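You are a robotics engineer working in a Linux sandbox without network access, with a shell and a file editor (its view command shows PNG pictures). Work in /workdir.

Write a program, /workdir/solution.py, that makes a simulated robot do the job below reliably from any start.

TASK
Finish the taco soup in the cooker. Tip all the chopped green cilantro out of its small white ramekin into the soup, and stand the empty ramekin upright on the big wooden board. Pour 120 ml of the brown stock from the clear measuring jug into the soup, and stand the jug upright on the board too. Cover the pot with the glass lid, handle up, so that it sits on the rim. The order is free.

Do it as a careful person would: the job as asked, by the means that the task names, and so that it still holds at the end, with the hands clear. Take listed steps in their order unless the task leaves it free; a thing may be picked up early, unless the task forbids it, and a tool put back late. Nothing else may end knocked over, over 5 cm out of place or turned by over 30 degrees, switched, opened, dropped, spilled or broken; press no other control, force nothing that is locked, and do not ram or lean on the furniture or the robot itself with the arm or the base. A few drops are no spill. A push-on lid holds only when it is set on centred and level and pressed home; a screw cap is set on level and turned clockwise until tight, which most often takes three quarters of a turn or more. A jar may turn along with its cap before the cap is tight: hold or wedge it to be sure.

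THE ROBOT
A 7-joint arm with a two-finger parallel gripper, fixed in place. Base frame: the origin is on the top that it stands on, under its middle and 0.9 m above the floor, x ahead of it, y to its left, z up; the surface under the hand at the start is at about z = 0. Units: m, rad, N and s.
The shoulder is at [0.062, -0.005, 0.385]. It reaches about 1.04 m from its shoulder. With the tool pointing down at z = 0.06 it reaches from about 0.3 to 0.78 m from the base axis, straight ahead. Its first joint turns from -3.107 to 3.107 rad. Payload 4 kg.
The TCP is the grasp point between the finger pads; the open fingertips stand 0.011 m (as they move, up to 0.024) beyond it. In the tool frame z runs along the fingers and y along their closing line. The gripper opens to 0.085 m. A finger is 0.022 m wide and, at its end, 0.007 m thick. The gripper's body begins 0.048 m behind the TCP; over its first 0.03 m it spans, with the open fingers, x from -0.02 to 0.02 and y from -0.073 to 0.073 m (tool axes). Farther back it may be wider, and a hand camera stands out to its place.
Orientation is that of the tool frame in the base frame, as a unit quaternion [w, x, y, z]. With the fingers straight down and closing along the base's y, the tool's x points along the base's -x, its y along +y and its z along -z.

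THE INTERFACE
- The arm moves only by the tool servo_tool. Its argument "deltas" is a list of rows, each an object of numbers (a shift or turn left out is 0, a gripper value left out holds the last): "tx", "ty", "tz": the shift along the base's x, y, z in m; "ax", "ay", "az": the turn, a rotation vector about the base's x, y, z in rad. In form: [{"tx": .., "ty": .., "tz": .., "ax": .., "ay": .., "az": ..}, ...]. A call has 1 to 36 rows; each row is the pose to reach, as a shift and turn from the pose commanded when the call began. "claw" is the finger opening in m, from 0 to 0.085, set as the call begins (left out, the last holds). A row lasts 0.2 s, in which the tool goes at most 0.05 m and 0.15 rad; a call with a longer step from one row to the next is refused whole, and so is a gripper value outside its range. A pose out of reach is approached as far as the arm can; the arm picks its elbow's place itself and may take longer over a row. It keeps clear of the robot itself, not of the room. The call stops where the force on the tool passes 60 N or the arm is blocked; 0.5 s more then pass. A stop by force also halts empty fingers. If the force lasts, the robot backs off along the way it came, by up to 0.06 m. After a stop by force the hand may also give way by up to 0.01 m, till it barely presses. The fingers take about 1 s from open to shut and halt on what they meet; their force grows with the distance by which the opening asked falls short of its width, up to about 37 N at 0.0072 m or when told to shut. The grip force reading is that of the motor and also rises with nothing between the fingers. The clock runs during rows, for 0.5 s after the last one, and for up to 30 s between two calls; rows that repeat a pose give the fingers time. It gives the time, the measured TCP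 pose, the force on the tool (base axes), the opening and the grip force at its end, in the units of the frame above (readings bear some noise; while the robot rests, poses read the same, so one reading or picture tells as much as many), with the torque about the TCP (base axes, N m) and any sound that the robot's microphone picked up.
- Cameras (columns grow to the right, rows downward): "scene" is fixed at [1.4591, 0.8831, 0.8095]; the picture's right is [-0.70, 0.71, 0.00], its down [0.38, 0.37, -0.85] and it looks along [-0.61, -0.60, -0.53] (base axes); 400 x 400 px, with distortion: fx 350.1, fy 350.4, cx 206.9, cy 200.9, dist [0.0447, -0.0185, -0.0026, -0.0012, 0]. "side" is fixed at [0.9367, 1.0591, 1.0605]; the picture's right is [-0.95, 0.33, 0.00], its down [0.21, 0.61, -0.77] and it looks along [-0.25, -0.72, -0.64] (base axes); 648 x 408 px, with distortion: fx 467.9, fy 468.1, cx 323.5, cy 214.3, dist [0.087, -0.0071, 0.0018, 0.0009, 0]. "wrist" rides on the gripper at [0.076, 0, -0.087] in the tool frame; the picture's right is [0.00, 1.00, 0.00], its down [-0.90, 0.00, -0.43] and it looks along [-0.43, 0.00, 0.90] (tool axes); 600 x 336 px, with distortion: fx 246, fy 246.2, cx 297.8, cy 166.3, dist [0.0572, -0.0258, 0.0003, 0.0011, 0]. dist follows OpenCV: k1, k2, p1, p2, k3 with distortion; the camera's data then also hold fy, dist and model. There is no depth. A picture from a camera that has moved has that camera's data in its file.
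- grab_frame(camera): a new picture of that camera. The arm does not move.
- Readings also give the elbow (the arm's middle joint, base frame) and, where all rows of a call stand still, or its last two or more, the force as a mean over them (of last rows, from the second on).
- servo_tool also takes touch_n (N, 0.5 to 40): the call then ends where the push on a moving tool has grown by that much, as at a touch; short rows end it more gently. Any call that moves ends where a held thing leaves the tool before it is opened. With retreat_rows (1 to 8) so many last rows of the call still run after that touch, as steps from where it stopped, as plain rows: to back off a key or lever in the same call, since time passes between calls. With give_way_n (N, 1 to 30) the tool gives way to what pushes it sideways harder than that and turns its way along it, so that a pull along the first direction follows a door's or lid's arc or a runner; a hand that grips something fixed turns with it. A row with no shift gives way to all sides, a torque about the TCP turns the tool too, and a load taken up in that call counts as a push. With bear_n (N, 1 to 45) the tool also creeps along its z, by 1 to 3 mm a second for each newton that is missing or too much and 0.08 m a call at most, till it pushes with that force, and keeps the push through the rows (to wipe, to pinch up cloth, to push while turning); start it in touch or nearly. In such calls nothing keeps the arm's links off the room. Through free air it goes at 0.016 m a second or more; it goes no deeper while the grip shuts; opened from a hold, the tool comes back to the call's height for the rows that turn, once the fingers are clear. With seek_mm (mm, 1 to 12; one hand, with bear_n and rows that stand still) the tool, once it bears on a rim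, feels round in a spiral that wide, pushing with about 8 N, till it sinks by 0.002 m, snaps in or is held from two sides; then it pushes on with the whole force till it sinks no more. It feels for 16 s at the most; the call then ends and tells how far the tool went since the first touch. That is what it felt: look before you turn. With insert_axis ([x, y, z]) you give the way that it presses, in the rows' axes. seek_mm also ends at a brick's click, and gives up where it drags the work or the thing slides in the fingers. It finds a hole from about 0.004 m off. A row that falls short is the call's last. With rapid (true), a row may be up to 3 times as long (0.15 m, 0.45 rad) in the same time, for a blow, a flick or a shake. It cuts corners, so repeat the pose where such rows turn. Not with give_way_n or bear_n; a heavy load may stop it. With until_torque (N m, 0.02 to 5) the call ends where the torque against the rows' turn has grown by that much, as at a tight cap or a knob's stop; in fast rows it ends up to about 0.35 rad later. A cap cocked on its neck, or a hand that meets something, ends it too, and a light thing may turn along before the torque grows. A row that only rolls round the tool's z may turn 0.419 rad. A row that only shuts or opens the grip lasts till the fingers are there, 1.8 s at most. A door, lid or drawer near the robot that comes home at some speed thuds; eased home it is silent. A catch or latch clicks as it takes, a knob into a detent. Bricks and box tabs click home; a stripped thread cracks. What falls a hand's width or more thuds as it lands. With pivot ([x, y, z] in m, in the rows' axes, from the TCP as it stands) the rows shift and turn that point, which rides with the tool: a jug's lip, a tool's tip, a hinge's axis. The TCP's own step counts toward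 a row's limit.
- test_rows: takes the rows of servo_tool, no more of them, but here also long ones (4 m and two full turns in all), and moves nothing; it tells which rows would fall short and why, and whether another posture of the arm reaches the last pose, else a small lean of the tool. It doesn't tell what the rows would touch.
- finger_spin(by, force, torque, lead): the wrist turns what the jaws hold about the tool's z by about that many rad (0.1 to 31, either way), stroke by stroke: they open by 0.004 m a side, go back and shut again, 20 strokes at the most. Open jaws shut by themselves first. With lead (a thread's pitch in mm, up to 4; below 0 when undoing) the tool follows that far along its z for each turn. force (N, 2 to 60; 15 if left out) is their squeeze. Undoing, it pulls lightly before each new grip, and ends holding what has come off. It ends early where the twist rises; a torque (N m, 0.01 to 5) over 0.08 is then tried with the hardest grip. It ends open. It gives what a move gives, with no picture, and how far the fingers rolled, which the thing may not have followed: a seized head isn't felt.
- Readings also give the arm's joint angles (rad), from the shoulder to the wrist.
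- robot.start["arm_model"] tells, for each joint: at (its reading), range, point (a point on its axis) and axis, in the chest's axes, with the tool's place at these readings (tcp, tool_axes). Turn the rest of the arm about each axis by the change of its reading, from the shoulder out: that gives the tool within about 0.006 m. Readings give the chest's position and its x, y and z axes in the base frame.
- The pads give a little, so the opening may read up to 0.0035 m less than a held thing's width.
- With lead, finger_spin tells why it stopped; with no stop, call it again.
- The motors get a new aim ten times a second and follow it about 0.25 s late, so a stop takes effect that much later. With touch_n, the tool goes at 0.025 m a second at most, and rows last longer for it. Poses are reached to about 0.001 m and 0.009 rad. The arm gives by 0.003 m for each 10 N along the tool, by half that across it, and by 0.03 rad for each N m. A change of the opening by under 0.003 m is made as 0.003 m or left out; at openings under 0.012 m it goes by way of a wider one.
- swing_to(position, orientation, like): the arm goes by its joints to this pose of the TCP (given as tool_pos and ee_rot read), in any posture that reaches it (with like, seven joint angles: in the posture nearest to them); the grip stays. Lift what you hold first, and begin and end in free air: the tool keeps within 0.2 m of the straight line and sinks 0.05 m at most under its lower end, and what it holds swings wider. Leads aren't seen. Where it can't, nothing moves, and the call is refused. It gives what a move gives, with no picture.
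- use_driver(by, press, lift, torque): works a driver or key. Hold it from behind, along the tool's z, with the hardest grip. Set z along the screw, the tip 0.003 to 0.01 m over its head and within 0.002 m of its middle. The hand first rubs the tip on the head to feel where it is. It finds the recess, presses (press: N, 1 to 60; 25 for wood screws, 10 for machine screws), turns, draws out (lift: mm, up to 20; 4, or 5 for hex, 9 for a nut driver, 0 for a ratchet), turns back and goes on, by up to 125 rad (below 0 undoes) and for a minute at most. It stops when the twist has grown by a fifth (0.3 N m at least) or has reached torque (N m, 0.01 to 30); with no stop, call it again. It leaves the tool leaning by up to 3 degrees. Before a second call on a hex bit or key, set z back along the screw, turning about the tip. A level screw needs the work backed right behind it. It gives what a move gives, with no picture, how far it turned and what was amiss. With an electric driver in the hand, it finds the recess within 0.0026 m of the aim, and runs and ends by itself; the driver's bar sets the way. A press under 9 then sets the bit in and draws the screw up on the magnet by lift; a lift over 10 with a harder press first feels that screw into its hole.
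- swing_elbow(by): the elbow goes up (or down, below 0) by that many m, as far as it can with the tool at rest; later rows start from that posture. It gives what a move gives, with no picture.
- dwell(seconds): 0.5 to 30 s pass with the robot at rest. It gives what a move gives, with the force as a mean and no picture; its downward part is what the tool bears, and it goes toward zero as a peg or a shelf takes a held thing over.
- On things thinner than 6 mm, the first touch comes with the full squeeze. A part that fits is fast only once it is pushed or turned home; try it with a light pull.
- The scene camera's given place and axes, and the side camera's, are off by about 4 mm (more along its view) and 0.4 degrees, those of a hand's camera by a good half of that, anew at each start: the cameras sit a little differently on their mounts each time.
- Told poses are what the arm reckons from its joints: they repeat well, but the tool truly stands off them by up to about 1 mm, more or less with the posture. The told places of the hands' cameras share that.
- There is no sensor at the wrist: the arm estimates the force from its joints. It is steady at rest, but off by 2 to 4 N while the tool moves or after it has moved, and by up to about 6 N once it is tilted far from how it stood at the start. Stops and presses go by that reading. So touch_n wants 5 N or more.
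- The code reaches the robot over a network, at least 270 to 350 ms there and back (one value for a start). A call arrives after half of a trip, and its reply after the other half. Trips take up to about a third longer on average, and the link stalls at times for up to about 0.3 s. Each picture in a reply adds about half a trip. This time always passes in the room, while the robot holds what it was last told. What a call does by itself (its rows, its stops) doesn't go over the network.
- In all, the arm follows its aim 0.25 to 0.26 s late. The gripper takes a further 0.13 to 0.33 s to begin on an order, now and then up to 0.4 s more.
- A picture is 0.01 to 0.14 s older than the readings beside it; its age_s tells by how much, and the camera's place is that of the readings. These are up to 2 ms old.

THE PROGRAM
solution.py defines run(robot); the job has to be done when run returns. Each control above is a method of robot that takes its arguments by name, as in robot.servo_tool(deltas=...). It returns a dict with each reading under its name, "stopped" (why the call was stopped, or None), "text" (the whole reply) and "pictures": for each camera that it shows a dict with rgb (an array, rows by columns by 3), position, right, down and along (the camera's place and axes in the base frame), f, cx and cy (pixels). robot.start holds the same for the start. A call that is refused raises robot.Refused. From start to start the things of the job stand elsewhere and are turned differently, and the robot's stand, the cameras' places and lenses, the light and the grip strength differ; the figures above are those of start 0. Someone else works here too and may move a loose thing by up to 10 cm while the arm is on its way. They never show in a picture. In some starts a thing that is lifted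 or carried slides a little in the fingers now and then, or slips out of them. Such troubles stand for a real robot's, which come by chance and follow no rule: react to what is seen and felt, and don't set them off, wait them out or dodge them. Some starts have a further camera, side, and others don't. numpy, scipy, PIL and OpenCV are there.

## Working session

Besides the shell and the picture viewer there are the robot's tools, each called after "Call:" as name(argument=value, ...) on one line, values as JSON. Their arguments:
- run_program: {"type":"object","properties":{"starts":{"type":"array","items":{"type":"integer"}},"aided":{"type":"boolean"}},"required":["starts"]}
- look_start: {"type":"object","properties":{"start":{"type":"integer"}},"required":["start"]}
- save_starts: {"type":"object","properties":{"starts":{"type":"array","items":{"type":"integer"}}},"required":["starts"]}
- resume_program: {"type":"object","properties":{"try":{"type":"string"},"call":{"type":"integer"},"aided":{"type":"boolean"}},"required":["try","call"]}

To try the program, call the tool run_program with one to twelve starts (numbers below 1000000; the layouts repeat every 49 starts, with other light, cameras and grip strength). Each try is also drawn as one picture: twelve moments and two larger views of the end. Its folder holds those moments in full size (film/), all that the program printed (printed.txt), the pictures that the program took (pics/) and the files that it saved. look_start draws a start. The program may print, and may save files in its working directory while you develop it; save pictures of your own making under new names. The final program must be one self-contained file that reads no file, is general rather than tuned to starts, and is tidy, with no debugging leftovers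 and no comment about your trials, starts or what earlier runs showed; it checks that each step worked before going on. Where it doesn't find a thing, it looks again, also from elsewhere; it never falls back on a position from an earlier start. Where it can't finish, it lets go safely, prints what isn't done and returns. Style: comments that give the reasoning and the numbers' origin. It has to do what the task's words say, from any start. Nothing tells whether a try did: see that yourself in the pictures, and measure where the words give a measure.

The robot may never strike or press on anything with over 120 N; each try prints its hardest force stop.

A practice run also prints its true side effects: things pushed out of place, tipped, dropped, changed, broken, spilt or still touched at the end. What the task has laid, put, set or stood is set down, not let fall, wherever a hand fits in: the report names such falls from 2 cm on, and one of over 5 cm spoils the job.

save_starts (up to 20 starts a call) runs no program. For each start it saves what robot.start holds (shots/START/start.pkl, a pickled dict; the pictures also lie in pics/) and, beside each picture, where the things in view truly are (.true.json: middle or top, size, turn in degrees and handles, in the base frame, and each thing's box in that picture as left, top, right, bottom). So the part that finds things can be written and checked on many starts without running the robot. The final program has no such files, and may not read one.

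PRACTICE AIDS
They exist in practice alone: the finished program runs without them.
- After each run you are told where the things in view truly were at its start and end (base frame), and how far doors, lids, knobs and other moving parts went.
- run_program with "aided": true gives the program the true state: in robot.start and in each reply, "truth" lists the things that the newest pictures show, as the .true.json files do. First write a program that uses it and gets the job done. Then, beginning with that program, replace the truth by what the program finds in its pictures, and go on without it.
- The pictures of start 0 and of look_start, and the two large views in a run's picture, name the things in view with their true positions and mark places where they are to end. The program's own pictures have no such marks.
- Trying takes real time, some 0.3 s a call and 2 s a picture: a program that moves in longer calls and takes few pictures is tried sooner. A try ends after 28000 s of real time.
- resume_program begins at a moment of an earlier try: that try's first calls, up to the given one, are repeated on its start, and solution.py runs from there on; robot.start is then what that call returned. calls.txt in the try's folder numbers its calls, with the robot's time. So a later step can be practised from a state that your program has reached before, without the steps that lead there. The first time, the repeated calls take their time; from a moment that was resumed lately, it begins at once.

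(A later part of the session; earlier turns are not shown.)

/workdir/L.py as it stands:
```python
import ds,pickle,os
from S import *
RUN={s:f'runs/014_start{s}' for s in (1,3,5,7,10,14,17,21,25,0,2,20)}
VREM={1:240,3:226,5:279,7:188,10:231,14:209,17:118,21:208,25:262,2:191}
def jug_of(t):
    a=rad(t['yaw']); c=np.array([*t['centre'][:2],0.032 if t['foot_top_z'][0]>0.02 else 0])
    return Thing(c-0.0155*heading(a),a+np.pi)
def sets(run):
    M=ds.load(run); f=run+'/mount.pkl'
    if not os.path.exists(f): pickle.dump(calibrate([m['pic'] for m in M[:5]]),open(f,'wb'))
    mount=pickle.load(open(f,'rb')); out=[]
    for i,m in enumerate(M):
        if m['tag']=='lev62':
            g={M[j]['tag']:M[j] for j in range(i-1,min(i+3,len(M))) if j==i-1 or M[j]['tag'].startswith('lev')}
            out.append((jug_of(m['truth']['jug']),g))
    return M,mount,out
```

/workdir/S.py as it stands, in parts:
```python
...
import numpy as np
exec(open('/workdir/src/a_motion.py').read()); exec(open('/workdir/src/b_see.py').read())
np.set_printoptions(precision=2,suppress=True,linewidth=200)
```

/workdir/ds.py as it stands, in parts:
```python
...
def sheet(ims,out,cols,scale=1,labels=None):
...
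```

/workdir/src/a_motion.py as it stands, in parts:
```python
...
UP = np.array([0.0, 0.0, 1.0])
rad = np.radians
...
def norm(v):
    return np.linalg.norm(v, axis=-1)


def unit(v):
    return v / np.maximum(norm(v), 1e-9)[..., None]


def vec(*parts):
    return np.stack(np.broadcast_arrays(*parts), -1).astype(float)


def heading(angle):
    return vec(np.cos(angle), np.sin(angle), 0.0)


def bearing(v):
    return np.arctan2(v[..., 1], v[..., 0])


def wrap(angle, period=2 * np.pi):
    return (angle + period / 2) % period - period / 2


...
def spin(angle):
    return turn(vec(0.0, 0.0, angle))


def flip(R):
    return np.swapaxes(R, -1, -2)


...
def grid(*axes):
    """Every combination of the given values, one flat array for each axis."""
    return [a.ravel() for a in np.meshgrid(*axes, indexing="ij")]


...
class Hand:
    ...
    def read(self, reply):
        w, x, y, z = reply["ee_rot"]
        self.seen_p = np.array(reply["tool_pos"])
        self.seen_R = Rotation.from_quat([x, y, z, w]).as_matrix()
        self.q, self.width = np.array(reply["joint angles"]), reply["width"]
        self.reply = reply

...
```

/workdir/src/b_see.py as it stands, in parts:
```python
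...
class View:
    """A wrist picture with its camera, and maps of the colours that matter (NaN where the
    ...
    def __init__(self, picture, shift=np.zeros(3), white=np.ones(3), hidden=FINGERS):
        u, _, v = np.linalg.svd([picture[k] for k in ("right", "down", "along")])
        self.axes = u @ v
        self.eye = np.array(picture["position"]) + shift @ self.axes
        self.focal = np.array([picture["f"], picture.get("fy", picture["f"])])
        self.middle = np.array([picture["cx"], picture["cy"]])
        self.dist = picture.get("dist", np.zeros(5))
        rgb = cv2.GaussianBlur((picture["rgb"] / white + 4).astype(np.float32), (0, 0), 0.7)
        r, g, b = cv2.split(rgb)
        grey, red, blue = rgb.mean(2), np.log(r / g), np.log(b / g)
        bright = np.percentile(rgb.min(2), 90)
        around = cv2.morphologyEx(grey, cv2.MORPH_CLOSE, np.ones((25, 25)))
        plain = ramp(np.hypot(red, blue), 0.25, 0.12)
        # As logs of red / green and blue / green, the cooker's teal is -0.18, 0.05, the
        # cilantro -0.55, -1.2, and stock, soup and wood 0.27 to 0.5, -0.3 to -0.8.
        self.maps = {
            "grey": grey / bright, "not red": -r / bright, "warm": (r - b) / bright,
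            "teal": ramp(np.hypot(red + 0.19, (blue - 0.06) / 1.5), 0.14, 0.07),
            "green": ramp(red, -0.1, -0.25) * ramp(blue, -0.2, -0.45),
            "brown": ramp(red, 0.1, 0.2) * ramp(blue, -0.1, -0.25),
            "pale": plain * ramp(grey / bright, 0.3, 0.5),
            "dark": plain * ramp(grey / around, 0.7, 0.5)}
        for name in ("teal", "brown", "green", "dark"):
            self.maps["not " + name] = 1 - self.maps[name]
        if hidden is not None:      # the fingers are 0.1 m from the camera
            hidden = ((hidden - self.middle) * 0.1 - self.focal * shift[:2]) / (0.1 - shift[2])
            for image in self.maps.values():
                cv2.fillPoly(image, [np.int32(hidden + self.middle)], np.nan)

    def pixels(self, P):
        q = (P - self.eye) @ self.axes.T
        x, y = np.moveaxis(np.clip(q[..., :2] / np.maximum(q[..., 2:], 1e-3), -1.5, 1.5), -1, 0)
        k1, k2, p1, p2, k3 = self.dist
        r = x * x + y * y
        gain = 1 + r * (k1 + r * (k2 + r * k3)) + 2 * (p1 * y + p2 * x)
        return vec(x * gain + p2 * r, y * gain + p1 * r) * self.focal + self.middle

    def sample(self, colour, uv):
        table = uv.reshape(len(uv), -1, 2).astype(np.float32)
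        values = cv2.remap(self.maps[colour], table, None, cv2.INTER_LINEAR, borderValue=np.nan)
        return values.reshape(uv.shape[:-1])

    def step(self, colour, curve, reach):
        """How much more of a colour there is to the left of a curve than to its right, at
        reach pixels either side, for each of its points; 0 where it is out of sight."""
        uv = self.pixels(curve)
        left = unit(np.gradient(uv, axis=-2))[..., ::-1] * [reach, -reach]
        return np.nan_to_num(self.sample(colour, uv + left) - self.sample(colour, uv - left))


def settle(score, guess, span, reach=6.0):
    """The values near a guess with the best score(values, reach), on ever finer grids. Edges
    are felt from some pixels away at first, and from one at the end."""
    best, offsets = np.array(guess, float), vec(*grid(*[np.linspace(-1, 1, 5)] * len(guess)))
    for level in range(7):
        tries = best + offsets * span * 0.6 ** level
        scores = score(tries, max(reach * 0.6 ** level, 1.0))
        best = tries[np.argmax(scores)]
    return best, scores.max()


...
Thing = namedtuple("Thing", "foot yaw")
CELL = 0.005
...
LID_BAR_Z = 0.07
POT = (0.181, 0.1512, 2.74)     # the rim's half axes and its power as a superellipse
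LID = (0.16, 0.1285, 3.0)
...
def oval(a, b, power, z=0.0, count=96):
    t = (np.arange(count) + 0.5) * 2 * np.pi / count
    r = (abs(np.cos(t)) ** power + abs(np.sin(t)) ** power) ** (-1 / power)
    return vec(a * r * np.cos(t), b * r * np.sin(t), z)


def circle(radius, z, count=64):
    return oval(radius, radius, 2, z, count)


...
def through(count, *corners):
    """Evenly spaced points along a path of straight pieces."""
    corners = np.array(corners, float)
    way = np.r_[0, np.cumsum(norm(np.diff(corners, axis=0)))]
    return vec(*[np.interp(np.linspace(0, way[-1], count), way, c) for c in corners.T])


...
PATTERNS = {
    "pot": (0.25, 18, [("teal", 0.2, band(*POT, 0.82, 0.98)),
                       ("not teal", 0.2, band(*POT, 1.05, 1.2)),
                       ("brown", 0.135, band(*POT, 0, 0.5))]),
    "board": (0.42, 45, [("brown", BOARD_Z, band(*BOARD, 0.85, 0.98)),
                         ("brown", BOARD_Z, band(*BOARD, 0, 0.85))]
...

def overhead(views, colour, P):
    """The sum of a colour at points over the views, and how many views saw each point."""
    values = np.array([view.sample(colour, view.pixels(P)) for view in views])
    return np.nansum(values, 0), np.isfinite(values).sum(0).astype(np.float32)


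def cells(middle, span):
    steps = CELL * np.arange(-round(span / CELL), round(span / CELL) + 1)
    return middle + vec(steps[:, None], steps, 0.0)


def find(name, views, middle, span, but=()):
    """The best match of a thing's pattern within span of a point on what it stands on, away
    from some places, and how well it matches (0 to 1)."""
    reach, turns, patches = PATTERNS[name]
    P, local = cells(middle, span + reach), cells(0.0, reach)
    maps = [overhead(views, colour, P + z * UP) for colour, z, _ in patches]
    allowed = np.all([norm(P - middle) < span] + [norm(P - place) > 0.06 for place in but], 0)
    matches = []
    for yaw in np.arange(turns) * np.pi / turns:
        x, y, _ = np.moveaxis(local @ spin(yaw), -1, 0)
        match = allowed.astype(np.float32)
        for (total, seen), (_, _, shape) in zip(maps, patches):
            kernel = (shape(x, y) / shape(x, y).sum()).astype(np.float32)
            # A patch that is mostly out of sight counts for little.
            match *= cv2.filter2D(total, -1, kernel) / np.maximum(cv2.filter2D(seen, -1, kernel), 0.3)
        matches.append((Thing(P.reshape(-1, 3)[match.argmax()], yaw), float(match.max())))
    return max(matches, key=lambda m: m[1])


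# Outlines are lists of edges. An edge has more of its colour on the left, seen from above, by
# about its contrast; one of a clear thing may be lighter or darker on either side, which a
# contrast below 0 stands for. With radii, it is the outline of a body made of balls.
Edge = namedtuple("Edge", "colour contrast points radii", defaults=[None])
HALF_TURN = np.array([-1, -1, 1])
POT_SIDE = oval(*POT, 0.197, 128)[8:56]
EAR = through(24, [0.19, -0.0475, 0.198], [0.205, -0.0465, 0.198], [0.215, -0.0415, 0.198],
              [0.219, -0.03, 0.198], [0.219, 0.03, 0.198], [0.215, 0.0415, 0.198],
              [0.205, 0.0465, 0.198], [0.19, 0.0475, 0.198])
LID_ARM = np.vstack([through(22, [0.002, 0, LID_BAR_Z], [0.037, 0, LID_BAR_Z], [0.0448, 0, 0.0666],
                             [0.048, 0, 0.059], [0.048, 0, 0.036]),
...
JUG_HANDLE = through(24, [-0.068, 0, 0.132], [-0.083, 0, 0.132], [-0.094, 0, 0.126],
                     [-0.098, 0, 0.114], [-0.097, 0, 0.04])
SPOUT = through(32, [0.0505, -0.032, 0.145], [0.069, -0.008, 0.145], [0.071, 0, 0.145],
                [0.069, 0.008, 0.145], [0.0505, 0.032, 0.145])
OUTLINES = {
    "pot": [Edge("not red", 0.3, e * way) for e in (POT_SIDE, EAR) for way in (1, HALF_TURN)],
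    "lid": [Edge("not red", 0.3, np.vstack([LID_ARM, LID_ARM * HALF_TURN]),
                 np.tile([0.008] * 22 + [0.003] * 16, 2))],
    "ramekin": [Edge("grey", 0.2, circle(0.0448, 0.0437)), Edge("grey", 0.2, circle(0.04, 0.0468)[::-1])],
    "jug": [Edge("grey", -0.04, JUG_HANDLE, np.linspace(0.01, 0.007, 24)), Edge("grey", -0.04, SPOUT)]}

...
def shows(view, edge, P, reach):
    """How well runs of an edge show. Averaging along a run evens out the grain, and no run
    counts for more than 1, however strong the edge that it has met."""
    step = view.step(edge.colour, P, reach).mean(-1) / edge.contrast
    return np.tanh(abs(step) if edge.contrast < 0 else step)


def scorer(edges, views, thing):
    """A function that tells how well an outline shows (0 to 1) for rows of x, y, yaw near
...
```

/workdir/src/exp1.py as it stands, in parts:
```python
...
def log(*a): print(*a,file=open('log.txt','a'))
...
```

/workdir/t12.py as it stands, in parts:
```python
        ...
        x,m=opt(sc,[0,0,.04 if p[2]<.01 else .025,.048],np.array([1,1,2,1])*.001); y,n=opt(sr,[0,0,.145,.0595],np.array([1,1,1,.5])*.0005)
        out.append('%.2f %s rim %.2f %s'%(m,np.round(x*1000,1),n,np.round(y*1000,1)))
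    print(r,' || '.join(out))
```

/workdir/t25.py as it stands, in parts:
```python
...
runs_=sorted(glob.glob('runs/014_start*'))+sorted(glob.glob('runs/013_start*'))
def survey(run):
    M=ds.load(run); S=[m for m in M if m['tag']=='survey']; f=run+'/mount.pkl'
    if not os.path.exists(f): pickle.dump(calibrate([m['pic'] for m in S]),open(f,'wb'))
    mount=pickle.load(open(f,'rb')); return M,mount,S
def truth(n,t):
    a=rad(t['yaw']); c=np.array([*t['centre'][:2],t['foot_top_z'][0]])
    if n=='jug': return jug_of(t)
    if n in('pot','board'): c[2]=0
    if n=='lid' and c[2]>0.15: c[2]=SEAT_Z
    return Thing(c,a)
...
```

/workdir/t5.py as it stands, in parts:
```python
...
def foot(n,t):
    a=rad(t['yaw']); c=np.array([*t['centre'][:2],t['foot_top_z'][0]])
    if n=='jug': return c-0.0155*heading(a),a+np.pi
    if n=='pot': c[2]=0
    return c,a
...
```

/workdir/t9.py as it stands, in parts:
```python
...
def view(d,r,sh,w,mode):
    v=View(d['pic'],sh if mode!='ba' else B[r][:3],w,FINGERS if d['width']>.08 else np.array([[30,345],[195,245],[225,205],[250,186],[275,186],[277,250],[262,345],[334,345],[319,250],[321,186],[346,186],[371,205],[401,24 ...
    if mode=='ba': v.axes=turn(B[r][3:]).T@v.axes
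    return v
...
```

View /workdir/v/a.png

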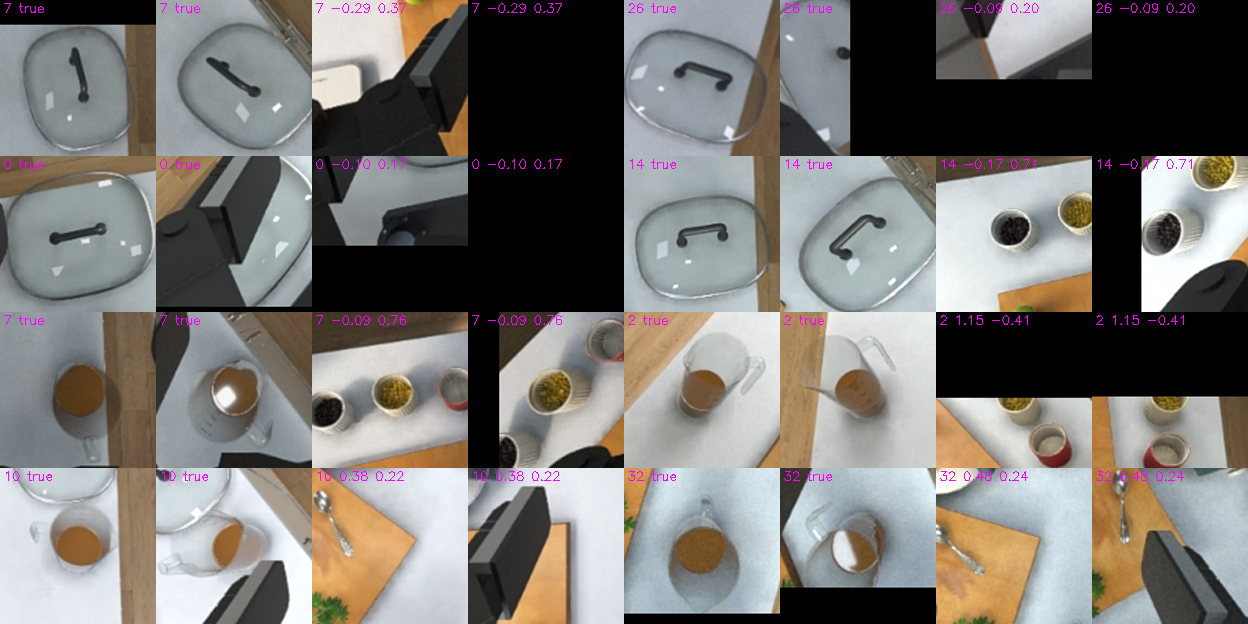

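```bash
cd /workdir; python3 - <<'E'
s=open('src/b_see.py').read()
s=s.replace('''        if hidden is not None:      # the fingers''','''        # Which way lines and edges of any colour run, as the cosine and sine of twice their
        # angle. Clutter averages out in these, and the picture's grain sets their floor.
        dx, dy = (cv2.Sobel(np.log(rgb), -1, k, 1 - k) for k in (1, 0))
        xx, yy, xy = (cv2.GaussianBlur(m.sum(2), (0, 0), 0.8) for m in (dx * dx, dy * dy, dx * dy))
        total = xx + yy + 1.5 * np.median(xx + yy)
        self.maps.update(cosine=(xx - yy) / total, sine=2 * xy / total)
        if hidden is not None:      # the fingers''')
s=s.replace('''

def settle(score''','''
    def follows(self, curve):
        """How clearly a line or an edge runs along a curve (1) or across it (-1)."""
        uv = self.pixels(curve)
        u, v = np.moveaxis(unit(np.gradient(uv, axis=-2)), -1, 0)
        cosine, sine = self.sample("cosine", uv), self.sample("sine", uv)
        return np.nan_to_num((v * v - u * u) * cosine - 2 * u * v * sine)


def settle(score''')
s=s.replace('''    step = view.step(edge.colour, P, reach).mean(-1) / edge.contrast
    return np.tanh(abs(step) if edge.contrast < 0 else step)''','''    if edge.colour is None:
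        return view.follows(P).mean(-1)
    return np.tanh(view.step(edge.colour, P, reach).mean(-1) / edge.contrast)''')
s=s.replace('Edge("grey", -0.04, JUG_HANDLE','Edge(None, 1, JUG_HANDLE').replace('Edge("grey", -0.04, SPOUT)','Edge(None, 1, SPOUT)')
open('src/b_see.py','w').write(s)
E
cat > t28.py <<'E'
from t25 import *
import sys,time
def scan(edges,views,thing,tries): 
    sc=scorer(edges,views,thing); return np.concatenate([sc(tries[i:i+2000],1.5) for i in range(0,len(tries),2000)])
if __name__=='__main__':
  for run in runs_[:12][int(sys.argv[1])::2]:
    M,mount,S=survey(run); o=run[5:].ljust(12); t0=time.time()
    for m in [m for m in M if m['tag']=='jug'][1:-1]+[m for m in M if m['tag']=='last jug'][-2:]:
        v=View(m['pic'],*mount); T=jug_of(m['truth']['jug'])
        xy=cells(T.foot,0.03).reshape(-1,3)*.4+.6*T.foot; xy=vec(*grid(*[c+np.arange(-.04,.0401,.002) for c in T.foot[:2]]),0)
        rim=scan([Edge(None,1,circle(0.0588,0.145))],[v],T,xy)
        disc=np.max([scan([Edge(None,1,circle(0.0473+.085*h,h))],[v],T,xy) for h in(.015,.025,.035,.045)],0)
        s=rim+disc; i=s.argmax(); far=norm(xy-xy[i])>0.012
        t=Thing(np.r_[xy[i,:2],T.foot[2]],0.0); yaws=rad(np.arange(0,360,2)); y=scan(OUTLINES['jug'],[v],t,vec(*t.foot[:2],yaws)); j=y.argmax()
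        o+=' |%s %2.0f r%.2f d%.2f (%.2f) y%3.0f %.2f (%.2f)'%('B' if T.foot[2] else ' ',norm(t.foot-T.foot)*1000,rim[i],disc[i],s[far].max(),np.degrees(wrap(yaws[j]-T.yaw)),y[j],y[abs(wrap(yaws-yaws[j]))>.4].max())
    print(o)
E
export OMP_NUM_THREADS=1; time (python3 t28.py 0 > /tmp/a.txt & python3 t28.py 1 > /tmp/b.txt; wait); cat /tmp/a.txt /tmp/b.txt
```

```text
014_start0   |   3 r0.68 d0.96 (0.95) y  0 0.36 (0.16) |   3 r0.77 d0.98 (0.91) y  1 0.32 (0.14) |B  4 r0.71 d0.84 (0.75) y  0 0.51 (0.15) |   2 r0.70 d0.94 (0.81) y  3 0.16 (0.10) |B  3 r0.74 d0.95 (0.76) y  4 0.22 (0.21)
014_start10  |   2 r0.82 d0.92 (1.03) y  0 0.44 (0.19) |B  3 r0.71 d0.93 (0.82) y  2 0.44 (0.20) |   2 r0.60 d0.93 (0.65) y-16 0.14 (0.13) |B  2 r0.72 d0.85 (0.74) y  2 0.51 (0.15)
014_start17  |   2 r0.81 d0.95 (0.97) y -0 0.34 (0.09) |B  4 r0.72 d0.91 (0.69) y -0 0.51 (0.15) |   2 r0.60 d0.95 (0.79) y -2 0.19 (0.11) |B  3 r0.44 d0.70 (0.56) y-116 0.17 (0.09)
014_start20  |   2 r0.77 d0.96 (0.93) y -2 0.45 (0.11) |B  2 r0.64 d0.87 (0.76) y -1 0.55 (0.17) |   2 r0.55 d0.95 (0.76) y -2 0.45 (0.11) |B  2 r0.61 d0.94 (0.72) y -1 0.52 (0.22)
014_start25  |   0 r0.70 d0.93 (0.84) y  2 0.26 (0.17) |B  2 r0.80 d0.94 (0.81) y -1 0.51 (0.19) |   0 r0.50 d0.88 (0.80) y-148 0.29 (0.19) |B  0 r0.53 d0.56 (0.50) y  1 0.27 (0.21)
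014_start5   |   2 r0.65 d0.93 (0.83) y  0 0.41 (0.13) |B  0 r0.71 d0.95 (0.89) y  0 0.41 (0.17) |   0 r0.51 d0.91 (0.81) y-16 0.12 (0.11) |B  2 r0.53 d0.92 (0.74) y -2 0.14 (0.08)
014_start1   |   3 r0.79 d0.98 (1.02) y  0 0.31 (0.15) |B  2 r0.77 d0.91 (0.69) y -2 0.56 (0.19) |   0 r0.69 d0.95 (0.67) y  2 0.15 (0.07) |B  0 r0.55 d0.94 (0.77) y126 0.17 (0.12)
014_start14  |   2 r0.77 d0.96 (0.95) y -1 0.48 (0.12) |B  2 r0.75 d0.92 (0.67) y  2 0.43 (0.21) |   2 r0.57 d0.90 (0.86) y-129 0.13 (0.11) |B  0 r0.52 d0.87 (0.78) y  2 0.23 (0.15)
014_start2   |   2 r0.71 d0.95 (0.81) y -3 0.47 (0.12) |   2 r0.76 d0.95 (0.82) y -2 0.48 (0.10) |B  0 r0.62 d0.85 (0.57) y -2 0.42 (0.19) |   2 r0.69 d0.94 (0.56) y  8 0.15 (0.10) |B  2 r0.58 d0.82 (0.54) y 16 0.21 (0.17)
014_start21  |   3 r0.66 d0.93 (0.84) y -1 0.37 (0.11) |B  2 r0.67 d0.87 (0.58) y  1 0.43 (0.19) |   0 r0.62 d0.88 (0.75) y  3 0.29 (0.13) |B  2 r0.55 d0.57 (0.55) y  1 0.15 (0.13)
014_start3   |   0 r0.68 d0.93 (0.70) y  0 0.44 (0.14) |B  2 r0.65 d0.90 (0.54) y -1 0.41 (0.13) |   2 r0.65 d0.95 (0.82) y  2 0.19 (0.17) |B  2 r0.54 d0.96 (0.75) y-51 0.15 (0.12)
014_start7   |   2 r0.68 d0.93 (0.86) y  1 0.52 (0.13) |B  2 r0.58 d0.84 (0.50) y -1 0.54 (0.19) |B  0 r0.62 d0.79 (0.48) y  1 0.56 (0.20) |   2 r0.59 d0.91 (0.61) y  3 0.39 (0.08) |B  2 r0.65 d0.77 (0.58) y -1 0.34 (0.18)
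real	0m4.180s
user	0m7.776s
sys	0m0.301s
```

```bash
cd /workdir; grep -n -A22 "def tip_cilantro\|def cover_pot" src/c_job_old.py | head -70; cat > t29.py <<'E'
from t25 import *
import sys,time
for run in runs_[12:]:
    M,mount,S=survey(run); o=run[5:].ljust(12)
    for m in [m for m in M if 'ramekin' in m['tag'] and m['width']>0.02]:
        v=View(m['pic'],*mount); T=truth('ramekin',m['truth']['ramekin'])
        P=T.foot+vec(*grid(*[np.arange(-.04,.0401,.002)]*2),0)
        a,b=[v.follows(P[:,None]+circle(r,z)).mean(-1) for r,z in((0.0448,0.0437),(0.04,0.0468))]
        s=(a+b)/2; i=s.argmax(); far=norm(P-P[i])>0.012
        ins=P[i]+np.vstack([circle(r,z) for r,z in((.005,.005),(.012,.005),(.019,.005),(.026,.005),(.033,.01),(.036,.03))]); g=np.nanmean(v.sample('green',v.pixels(ins[None])))
        o+=' |%s%s %2.0f a%.2f b%.2f (%.2f) g%.2f'%(m['tag'][:4],'B' if T.foot[2]>.01 else ' ',norm(P[i]-T.foot)*1000,a[i],b[i],s[far].max(),g)
    print(o)
E
python3 t29.py
```

```text
312:    def tip_cilantro(self):
313-        self.study("ramekin")
314-        plan = self.pick_vessel("ramekin", RAMEKIN, rad(np.arange(0, 360, 30)), [-150, -120, -90, 90, 120, 150], [-52, -40, -25, 25, 40, 52],
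315-                                HERB_TILT, 0.02, RAMEKIN.balls)
316-        plan = self.plan_tip(self.resume(plan), "ramekin", RAMEKIN, HERB_TILT, 0.02).best(1)
317-        over = plan.over[0]
318-        self.carry(over, around=True)
319-        self.check_hold("ramekin", "over")
320-        self.carry(*[RAMEKIN.tipped(over, t, 0.02) for t in np.linspace(0, HERB_TILT, 7)[1:]], spin_speed=0.07)
321-        self.hand.wait(3)
322-        self.check_hold("ramekin", "tipped")
323-        self.carry(*[RAMEKIN.tipped(over, t, 0.02) for t in np.linspace(HERB_TILT, 0, 7)[1:]])
324-        self.check_hold("ramekin", "upright")
325-        self.stand_on_board("ramekin", RAMEKIN, plan)
326-        self.study("ramekin")
327-
328:    def cover_pot(self):
329-        self.study("lid")
330-        lid = self.things["lid"]
331-        toward, lean = grid(rad(np.arange(7.5, 360, 15)), rad([1, 15, 28, 38, 46, 54]))
332-        grip = lid_grips(toward, lean)
333-        low = np.tile(np.r_[lid.foot, lid.yaw, 0], (len(lean), 1))
334-        back = -STANDOFF * apply(spin(lid.yaw), grip[1][:, :, 2])
335-        cost = 0.3 * lean ** 2 + 1.5 * grip[1][:, 2, 1] ** 2
336-        plans = self.plan_pick("lid", low, grip, cost, LID_BALLS, back, CLEAR_Z + 0.01, around=toward, lean=lean)
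337-        plans = self.plan_cover(self.plan_lift(plans, "lid", CLEAR_Z + 0.01).best(400))
338-        self.tell("lid", plans)
339-        plan = self.lift("lid", self.take("lid", plans, 0.034, LID_WIDTHS), CLEAR_Z + 0.01)
340-        plan = self.plan_cover(self.resume(plan)).best(1)
341-        self.carry(plan.above[0], around=True, speed=0.03)
342-        self.check_hold("lid", "above")
343-        self.lower_and_release("lid", plan.down[0], 0.034, -STANDOFF * self.hand.R[:, 2])
344-        self.things["lid"] = lid._replace(foot=plan.down[0, :3], yaw=plan.down[0, 3])
345-        self.study("lid")
013_start0   |rame   3 a0.97 b0.97 (0.62) g0.90 |last   2 a0.50 b0.47 (0.23) g0.24 |rameB  4 a0.96 b0.96 (0.67) g0.01
013_start24  |rame   2 a0.95 b0.97 (0.69) g0.87 |last   2 a0.51 b0.48 (0.24) g0.24 |rameB  4 a0.99 b0.96 (0.74) g0.00
013_start25  |rame   0 a0.96 b0.97 (0.70) g0.89 |last   0 a0.47 b0.43 (0.26) g0.25 |rameB  3 a0.98 b0.95 (0.67) g0.00
013_start26  |rame   3 a0.95 b0.97 (0.70) g0.90 |last   2 a0.48 b0.43 (0.36) g0.24 |rameB  4 a0.98 b0.94 (0.68) g0.01
013_start3   |rame   3 a0.95 b0.96 (0.70) g0.90 |last   3 a0.48 b0.44 (0.24) g0.22 |rameB  2 a0.98 b0.93 (0.59) g0.00
013_start32  |rame   4 a0.93 b0.97 (0.66) g0.91 |last   2 a0.46 b0.46 (0.21) g0.24 |rameB  4 a0.98 b0.89 (0.59) g0.06
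013_start41  |rame   2 a0.96 b0.95 (0.61) g0.92 |last   2 a0.52 b0.56 (0.24) g0.25 |rameB  2 a0.98 b0.95 (0.71) g0.04
013_start8   |rame   2 a0.94 b0.95 (0.66) g0.89 |last   2 a0.48 b0.51 (0.29) g0.24 |rameB  2 a0.99 b0.94 (0.62) g0.02
```

```bash
cd /workdir; cat > t30.py <<'E'
from t25 import *
ims=[];lab=[]
for run in runs_[12:]:
    M,mount,S=survey(run); m=[m for m in M if m['tag']=='ramekin'][-1]; v=View(m['pic'],*mount); T=truth('ramekin',m['truth']['ramekin'])
    u=v.pixels(T.foot+.02*UP).astype(int); c=lambda a:a[u[1]-50:u[1]+50,u[0]-50:u[0]+50]
    ims+=[c(m['pic']['rgb']),np.repeat((np.nan_to_num(c(v.maps['green']))*255).astype(np.uint8)[...,None],3,2)]; lab+=[run[14:],'']
ds.sheet(ims,'v/a.png',8,1.5,lab)
E
python3 t30.py
```

```text
(no output)
```

View /workdir/v/a.png

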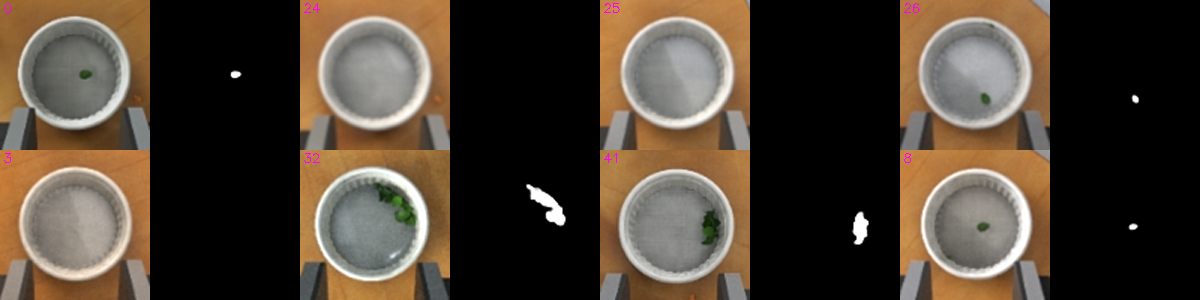

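```bash
cd /workdir; python3 - <<'E'
s=open('src/b_see.py').read()
s=s[:s.index('def overhead')]+'''def overhead(views, colour, P):
    """The sum of a colour at points over the views, and how many views saw each point."""
    values = np.array([view.sample(colour, view.pixels(P)) for view in views])
    return np.nansum(values, 0), np.isfinite(values).sum(0).astype(np.float32)


def cells(middle, span, cell=CELL):
    steps = cell * np.arange(-round(span / cell), round(span / cell) + 1)
    return middle + vec(steps[:, None], steps, 0.0)


def matches(name, views, middle, span):
    """The places within span of a point where a thing's pattern matches, the best first."""
    reach, turns, patches = PATTERNS[name]
    P, local = cells(middle, span + reach), cells(0.0, reach)
    maps = [overhead(views, colour, P + z * UP) for colour, z, _ in patches]
    yaws = np.arange(turns) * np.pi / turns
    match = np.tile(norm(P - middle) < span, (turns, 1, 1)).astype(np.float32)
    # A patch that is partly out of sight counts for less; a board's far side may well be.
    enough = 0.3 if name == "board" else 1.0
    for k, yaw in enumerate(yaws):
        x, y, _ = np.moveaxis(local @ spin(yaw), -1, 0)
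        for (total, seen), (_, _, shape) in zip(maps, patches):
            kernel = (shape(x, y) / shape(x, y).sum()).astype(np.float32)
            match[k] *= (cv2.filter2D(total, -1, kernel)
                         / np.maximum(cv2.filter2D(seen, -1, kernel), enough))
    while match.max() > 0.1:
        k, i, j = np.unravel_index(match.argmax(), match.shape)
        yield Thing(P[i, j], yaws[k])
        match[:, norm(P - P[i, j]) < 0.12] = 0


# An outline is a list of edges: curves that are darker on their left, seen from above, or,
# where they have radii, the outlines of bodies made of balls.
Edge = namedtuple("Edge", "points radii", defaults=[None])
HALF_TURN = np.array([-1, -1, 1])
POT_SIDE = oval(*POT, 0.197, 128)[8:56]
EAR = through(24, [0.19, -0.0475, 0.198], [0.205, -0.0465, 0.198], [0.215, -0.0415, 0.198],
              [0.219, -0.03, 0.198], [0.219, 0.03, 0.198], [0.215, 0.0415, 0.198],
              [0.205, 0.0465, 0.198], [0.19, 0.0475, 0.198])
LID_ARM = np.vstack([through(22, [0.002, 0, LID_BAR_Z], [0.037, 0, LID_BAR_Z], [0.0448, 0, 0.0666],
                             [0.048, 0, 0.059], [0.048, 0, 0.036]),
                     circle(0.01, 0.0335, 16) + [0.048, 0, 0]])
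OUTLINES = {"pot": [Edge(e * way) for e in (POT_SIDE, EAR) for way in (1, HALF_TURN)],
            "lid": [Edge(np.vstack([LID_ARM, LID_ARM * HALF_TURN]),
                         np.tile([0.008] * 22 + [0.003] * 16, 2))]}
JUG_HANDLE = Edge(through(24, [-0.068, 0, 0.132], [-0.083, 0, 0.132], [-0.094, 0, 0.126],
                          [-0.098, 0, 0.114], [-0.097, 0, 0.04]), np.linspace(0.01, 0.007, 24))
SPOUT = Edge(through(32, [0.0505, -0.032, 0.145], [0.069, -0.008, 0.145], [0.071, 0, 0.145],
                     [0.069, 0.008, 0.145], [0.0505, 0.032, 0.145]))


def bore(height):
    """The jug's inner radius."""
    return 0.0473 + 0.085 * height


# The two circles (radius, height) that a round thing shows, each with its alternatives: the
# jug's rim and the stock's edge, and the outside and inside of the ramekin's rim.
CIRCLES = {"jug": [[(0.0588, 0.145)], [(bore(z), z) for z in (0.015, 0.025, 0.035, 0.045)]],
           "ramekin": [[(0.0448, 0.0437)], [(0.04, 0.0468)]]}


def runs(edge, view, thing):
    """An edge as it shows in a view, in runs of four points in the thing's frame."""
    if edge.radii is None:
        return edge.points.reshape(-1, 4, 3)
    eye = (view.eye - thing.foot) @ spin(thing.yaw)
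    back = unit(eye - edge.points)
    side = unit(np.cross(back, [1.0, 0, 0]))
    rings = circle(1.0, 0.0) @ np.stack([side, np.cross(back, side), back], 1)
    arcs = (edge.points[:, None] + rings * edge.radii[:, None, None]).reshape(-1, 4, 3)
    passes = norm(np.cross(unit(arcs[:, 1:3].mean(1) - eye)[:, None], edge.points - eye))
    return arcs[(passes > edge.radii - 0.0002).all(1)]


def fit(name, views, thing):
    """The pose of the pot or the lid, refined by its outline, and how well that shows (0 to
    1). Averaging along a run evens out the grain, and no run counts for more than 1."""
    for share in (1.0, 0.3):
        parts = [(view, runs(edge, view, thing)) for view in views for edge in OUTLINES[name]]

        def score(tries, reach):
            feet, R = vec(*tries.T[:2], thing.foot[2])[:, None, None], flip(spin(tries[:, 2:]))
            steps = [view.step("not red", feet + P @ R, reach).mean(-1) for view, P in parts]
            return np.tanh(np.hstack(steps) / 0.3).mean(1)

        (x, y, yaw), shown = settle(score, [*thing.foot[:2], thing.yaw],
                                    share * np.array([0.008, 0.008, 0.08]), 6 * share)
        thing = Thing(np.array([x, y, thing.foot[2]]), yaw)
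    return thing, shown


def clarity(view, curve):
    """How well a curve shows, over its part in sight, if that is 40 % or more."""
    values = view.follows(curve)
    return np.nansum(values, -1) / np.maximum(np.isfinite(values).sum(-1), 0.4 * values.shape[-1])


def recognise(name, view, thing, span):
    """A thing's pose within span of where it was thought to be, and how well it shows."""
    if name in OUTLINES:
        guesses = [thing, next(matches(name, [view], thing.foot, span), thing)]
        thing, shown = max((fit(name, [view], guess) for guess in guesses), key=lambda f: f[1])
        if name == "lid":       # other dark things may pass for its handle, but have no rim
            shown = min(shown, clarity(view, thing.foot + oval(*LID, 0.008) @ spin(thing.yaw).T))
        return thing, shown
    P = cells(thing.foot, span, 0.002)
    shown = np.mean([np.max([clarity(view, P[:, :, None] + circle(*c)) for c in choices], 0)
                     for choices in CIRCLES[name]], 0)
    foot, yaw = P.reshape(-1, 3)[shown.argmax()], thing.yaw
    if name == "jug":
        def sticks_out(yaw):
            P = np.vstack([runs(edge, view, Thing(foot, yaw)) for edge in (JUG_HANDLE, SPOUT)])
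            return np.nan_to_num(view.follows(foot + P @ spin(yaw).T)).mean()
        yaw = max(rad(np.arange(0, 360, 3)), key=sticks_out)
    return Thing(foot, yaw), shown.max()


def cilantro_in(view, ramekin):
    """The green area inside a ramekin seen from above, in square mm; one bit has about 40."""
    P = cells(ramekin.foot + 0.04 * UP, 0.04, 0.001)
    return np.nansum(view.sample("green", view.pixels(P))[norm((P - ramekin.foot)[..., :2]) < 0.038])


def stock_in(view, jug):
    """The stock in ml, from a low view, and how well its surface shows. The depth is taken
    from the surface to the stock's lower edge, so that the camera's errors drop out."""
    around = circle(1.0, 0.0, 96).reshape(-1, 4, 3)

    def surface(tries, reach):
        x, y, z = tries.T[:, :, None, None]
        P = vec(x, y, jug.foot[2] + z) + bore(z)[..., None] * around
        steps = [view.step(colour, P, reach).mean(-1) for colour in ("grey", "warm")]
        return np.tanh(np.hypot(*steps) / 0.06).mean(1)

    tries = vec(*grid(*jug.foot[:2, None] + [-0.003, 0, 0.003], np.arange(0.008, 0.08, 0.001)))
    (x, y, top), shown = settle(surface, tries[np.argmax(surface(tries, 1.5))], 0.002, 1.5)
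    z = np.arange(-0.003, 0.009, 0.0001)
    near = bore(0) * heading(bearing(view.eye - jug.foot) + np.linspace(-0.8, 0.8, 60))
    low = z[view.step("warm", near + vec(x, y, jug.foot[2] + z)[:, None], 1.5).mean(1).argmax()]
    height = view.eye[2] - jug.foot[2]
    # Measured against known amounts, the lower edge shows 1.4 mm too low on the pale counter.
    depth = (top - low) * (height - 0.002) / (height - low) - (0.0014 if jug.foot[2] == 0 else 0.0001)
    return 1e6 * np.pi * bore(depth / 2) ** 2 * depth, shown
'''
s=s.replace("return np.nan_to_num((v * v - u * u) * cosine - 2 * u * v * sine)","return (v * v - u * u) * cosine - 2 * u * v * sine")
open('src/b_see.py','w').write(s)
E
cat > t31.py <<'E'
from t25 import *
import sys,time
rs=np.random.RandomState(0)
for run in runs_[int(sys.argv[1])::2]:
    M,mount,S=survey(run); o=run[5:].ljust(12); t0=time.time()
    for m in M:
        n=m['tag'].split()[-1]
        if n not in('pot','lid','ramekin','jug') or m['tag'].split()[0] in('over','tipped','above','upright') or m['width']<0.02: continue
        if n=='jug' and '013' in run: continue
        last=m['tag'].startswith('last'); v=View(m['pic'],*mount); T=truth(n,m['truth'][n]); a=rs.rand()*7
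        t,sh=recognise(n,v,Thing(T.foot+heading(a)*(0.004 if last else .08),T.yaw+(0 if last else 1)),0.03 if last else .13)
        o+=' |%s%s %.0f %.0f %.2f'%('L' if last else '',n[:3],norm(t.foot-T.foot)*1000,0 if n=='ramekin' or last and n=='jug' else np.degrees(wrap(t.yaw-T.yaw,np.pi*(2 if n=='jug' else 1))),sh)
        if n=='ramekin' and not last: o+=' g%.0f'%cilantro_in(v,t)
    print(o,'%.0fs'%(time.time()-t0))
E
export OMP_NUM_THREADS=1; time (python3 t31.py 0 > /tmp/a.txt & python3 t31.py 1 > /tmp/b.txt; wait); cat /tmp/a.txt /tmp/b.txt | sort
```

```text
013_start0   |pot 2 0 0.60 |ram 4 0 0.97 g3725 |Lram 3 0 0.65 |ram 4 0 0.96 g38 |lid 1 0 0.66 |lid 1 0 0.69 |lid 1 0 0.68 3s
013_start24  |pot 2 0 0.58 |ram 1 0 0.96 g3629 |Lram 2 0 0.68 |ram 4 0 0.97 g0 |lid 0 0 0.66 |Llid 1 0 0.61 |lid 109 43 0.00 |lid 25 -0 0.04 4s
013_start25  |pot 3 0 0.69 |ram 0 0 0.96 g3747 |Lram 1 0 0.64 |ram 3 0 0.97 g0 |lid 2 0 0.72 |Llid 1 0 0.75 |lid 115 -1 0.09 3s
013_start26  |pot 2 0 0.71 |ram 3 0 0.96 g3758 |Lram 1 0 0.63 |ram 4 0 0.96 g27 |lid 1 0 0.61 |Llid 1 -0 0.64 |lid 171 5 -0.02 3s
013_start3   |pot 2 0 0.72 |ram 2 0 0.96 g3733 |Lram 3 0 0.66 |ram 2 0 0.95 g0 |lid 2 0 0.65 |Llid 1 0 0.79 |lid 97 56 -0.05 3s
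013_start32  |pot 3 0 0.68 |ram 4 0 0.95 g3761 |Lram 2 0 0.65 |ram 4 0 0.93 g398 |lid 3 0 0.65 |Llid 1 -0 0.72 |lid 174 2 -0.11 3s
013_start41  |pot 1 0 0.72 |ram 1 0 0.96 g3813 |Lram 1 0 0.77 |ram 1 0 0.96 g222 |lid 2 -0 0.62 |Llid 1 -0 0.50 |lid 103 -16 -0.03 3s
013_start8   |pot 1 -0 0.66 |ram 2 0 0.95 g3698 |Lram 1 0 0.67 |ram 3 0 0.96 g28 |lid 1 -0 0.61 |Llid 1 -1 0.67 |lid 178 -6 -0.12 3s
014_start0   |jug 4 3 0.82 |jug 3 3 0.82 |Ljug 2 0 0.86 |jug 3 -1 0.87 |Ljug 2 0 0.87 |jug 4 -1 0.79 |jug 3 2 0.81 |Ljug 3 0 0.90 4s
014_start1   |jug 3 -14 0.85 |jug 3 1 0.89 |Ljug 0 0 0.87 |jug 2 -2 0.84 |jug 2 -2 0.80 |Ljug 1 0 0.80 3s
014_start10  |jug 2 0 0.87 |jug 2 0 0.87 |Ljug 2 0 0.81 |jug 2 3 0.82 |jug 1 0 0.81 |Ljug 1 0 0.83 3s
014_start14  |jug 2 0 0.86 |jug 2 0 0.86 |Ljug 0 0 0.77 |jug 1 1 0.84 |jug 2 1 0.79 |Ljug 3 0 0.75 3s
014_start17  |jug 2 -0 0.88 |jug 2 -0 0.88 |Ljug 3 0 0.81 |jug 3 -0 0.82 |jug 3 -0 0.81 |Ljug 2 0 0.59 3s
014_start2   |jug 1 -2 0.83 |jug 2 -2 0.84 |Ljug 0 0 0.85 |jug 2 -1 0.85 |Ljug 3 0 0.87 |jug 1 -1 0.74 |jug 2 -1 0.75 |Ljug 1 0 0.79 4s
014_start20  |jug 2 -2 0.86 |jug 2 -2 0.87 |Ljug 2 0 0.80 |jug 2 1 0.75 |jug 2 -2 0.76 |Ljug 1 0 0.83 3s
014_start21  |jug 2 2 0.80 |jug 3 -1 0.80 |Ljug 2 0 0.80 |jug 2 0 0.77 |jug 3 0 0.74 |Ljug 2 0 0.58 3s
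014_start25  |jug 1 0 0.82 |jug 0 0 0.82 |Ljug 3 0 0.74 |jug 2 1 0.86 |jug 4 1 0.80 |Ljug 1 0 0.60 3s
014_start3   |jug 1 1 0.80 |jug 0 -2 0.81 |Ljug 2 0 0.85 |jug 3 -1 0.78 |jug 1 2 0.75 |Ljug 2 0 0.76 3s
014_start5   |jug 2 0 0.83 |jug 1 0 0.79 |Ljug 2 0 0.75 |jug 2 0 0.83 |jug 1 0 0.79 |Ljug 1 0 0.75 3s
014_start7   |jug 2 -1 0.79 |jug 3 2 0.81 |Ljug 1 0 0.80 |jug 0 -1 0.72 |jug 2 -1 0.70 |jug 1 -1 0.74 |Ljug 1 0 0.78 4s
real	0m37.587s
user	1m6.447s
sys	0m4.808s
```

```bash
cd /workdir; cat > t32.py <<'E'
from t25 import *
ims=[];lab=[]
PATTERNS['handle']=(0.11,24,PATTERNS['lid'][2][:2])
for run in runs_[12:]:
    M,mount,S=survey(run); m=[m for m in M if m['tag']=='lid'][-1]; v=View(m['pic'],*mount); T=truth('lid',m['truth']['lid'])
    if T.foot[2]<.1: continue
    o=run
    for d in([0,0,0],[.01,0,0],[0,.01,0],[.02,0,0],[0,.02,0]):
        t,sh=fit('lid',[v],Thing(T.foot+spin(T.yaw)@d,T.yaw+.1)); o+=' %.0f/%.2f'%(norm(t.foot-T.foot)*1000,sh)
    t=next(matches('handle',[v],T.foot,.13),T); o+=' pat %.0f'%(norm(t.foot-T.foot)*1000)
    t,sh=fit('lid',[v],T); p,ps=fit('pot',[v],truth('pot',m['truth']['pot']))
    o+=' rim %.2f'%clarity(v,t.foot+oval(*LID,0.008)@spin(t.yaw).T)+' pot %.2f'%ps+' off %s %.1f'%(np.round((t.foot-p.foot)@spin(p.yaw)*1000,1)[:2],np.degrees(wrap(t.yaw-p.yaw,np.pi)))+' true %s %s'%(np.array(m['truth']['lid']['centre'])*1000-np.array(m['truth']['pot']['centre'])*[1000,1000,0],m['truth']['lid']['tilt'])
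    print(o)
    if len(ims)<6: ims+=[m['pic']['rgb'][:,120:480],np.repeat((np.nan_to_num(v.maps['dark'][:,120:480])*255).astype(np.uint8)[...,None],3,2)]; lab+=[run[14:],'']
ds.sheet(ims,'v/a.png',4,.9,lab)
E
python3 t32.py
```

```text
runs/013_start25 3/0.49 3/0.49 3/0.49 3/0.49 3/0.49 pat 106 rim 0.77 pot 0.50 off [15.2 -3.8] 0.7 true [  8. -12. 237.] 3
runs/013_start26 1/0.47 1/0.47 1/0.47 14/0.29 5/0.28 pat 121 rim 0.73 pot 0.57 off [-0.4  6.4] -1.3 true [  7.   1. 237.] 2
runs/013_start3 1/0.55 2/0.55 1/0.55 2/0.55 1/0.54 pat 124 rim 0.74 pot 0.59 off [-0.5  0.3] -0.4 true [  0.   1. 233.] 0
runs/013_start32 2/0.49 2/0.49 2/0.49 2/0.49 2/0.49 pat 122 rim 0.71 pot 0.60 off [1.1 4. ] 0.0 true [ -1.   5. 236.] 2
runs/013_start41 0/0.68 1/0.67 0/0.67 1/0.68 0/0.59 pat 107 rim 0.79 pot 0.54 off [-1.4 -0.1] -0.1 true [  1.  -1. 233.] 0
runs/013_start8 2/0.50 2/0.50 2/0.50 14/0.26 6/0.25 pat 120 rim 0.75 pot 0.56 off [1.1 2. ] -1.2 true [  0.   2. 233.] 0
```

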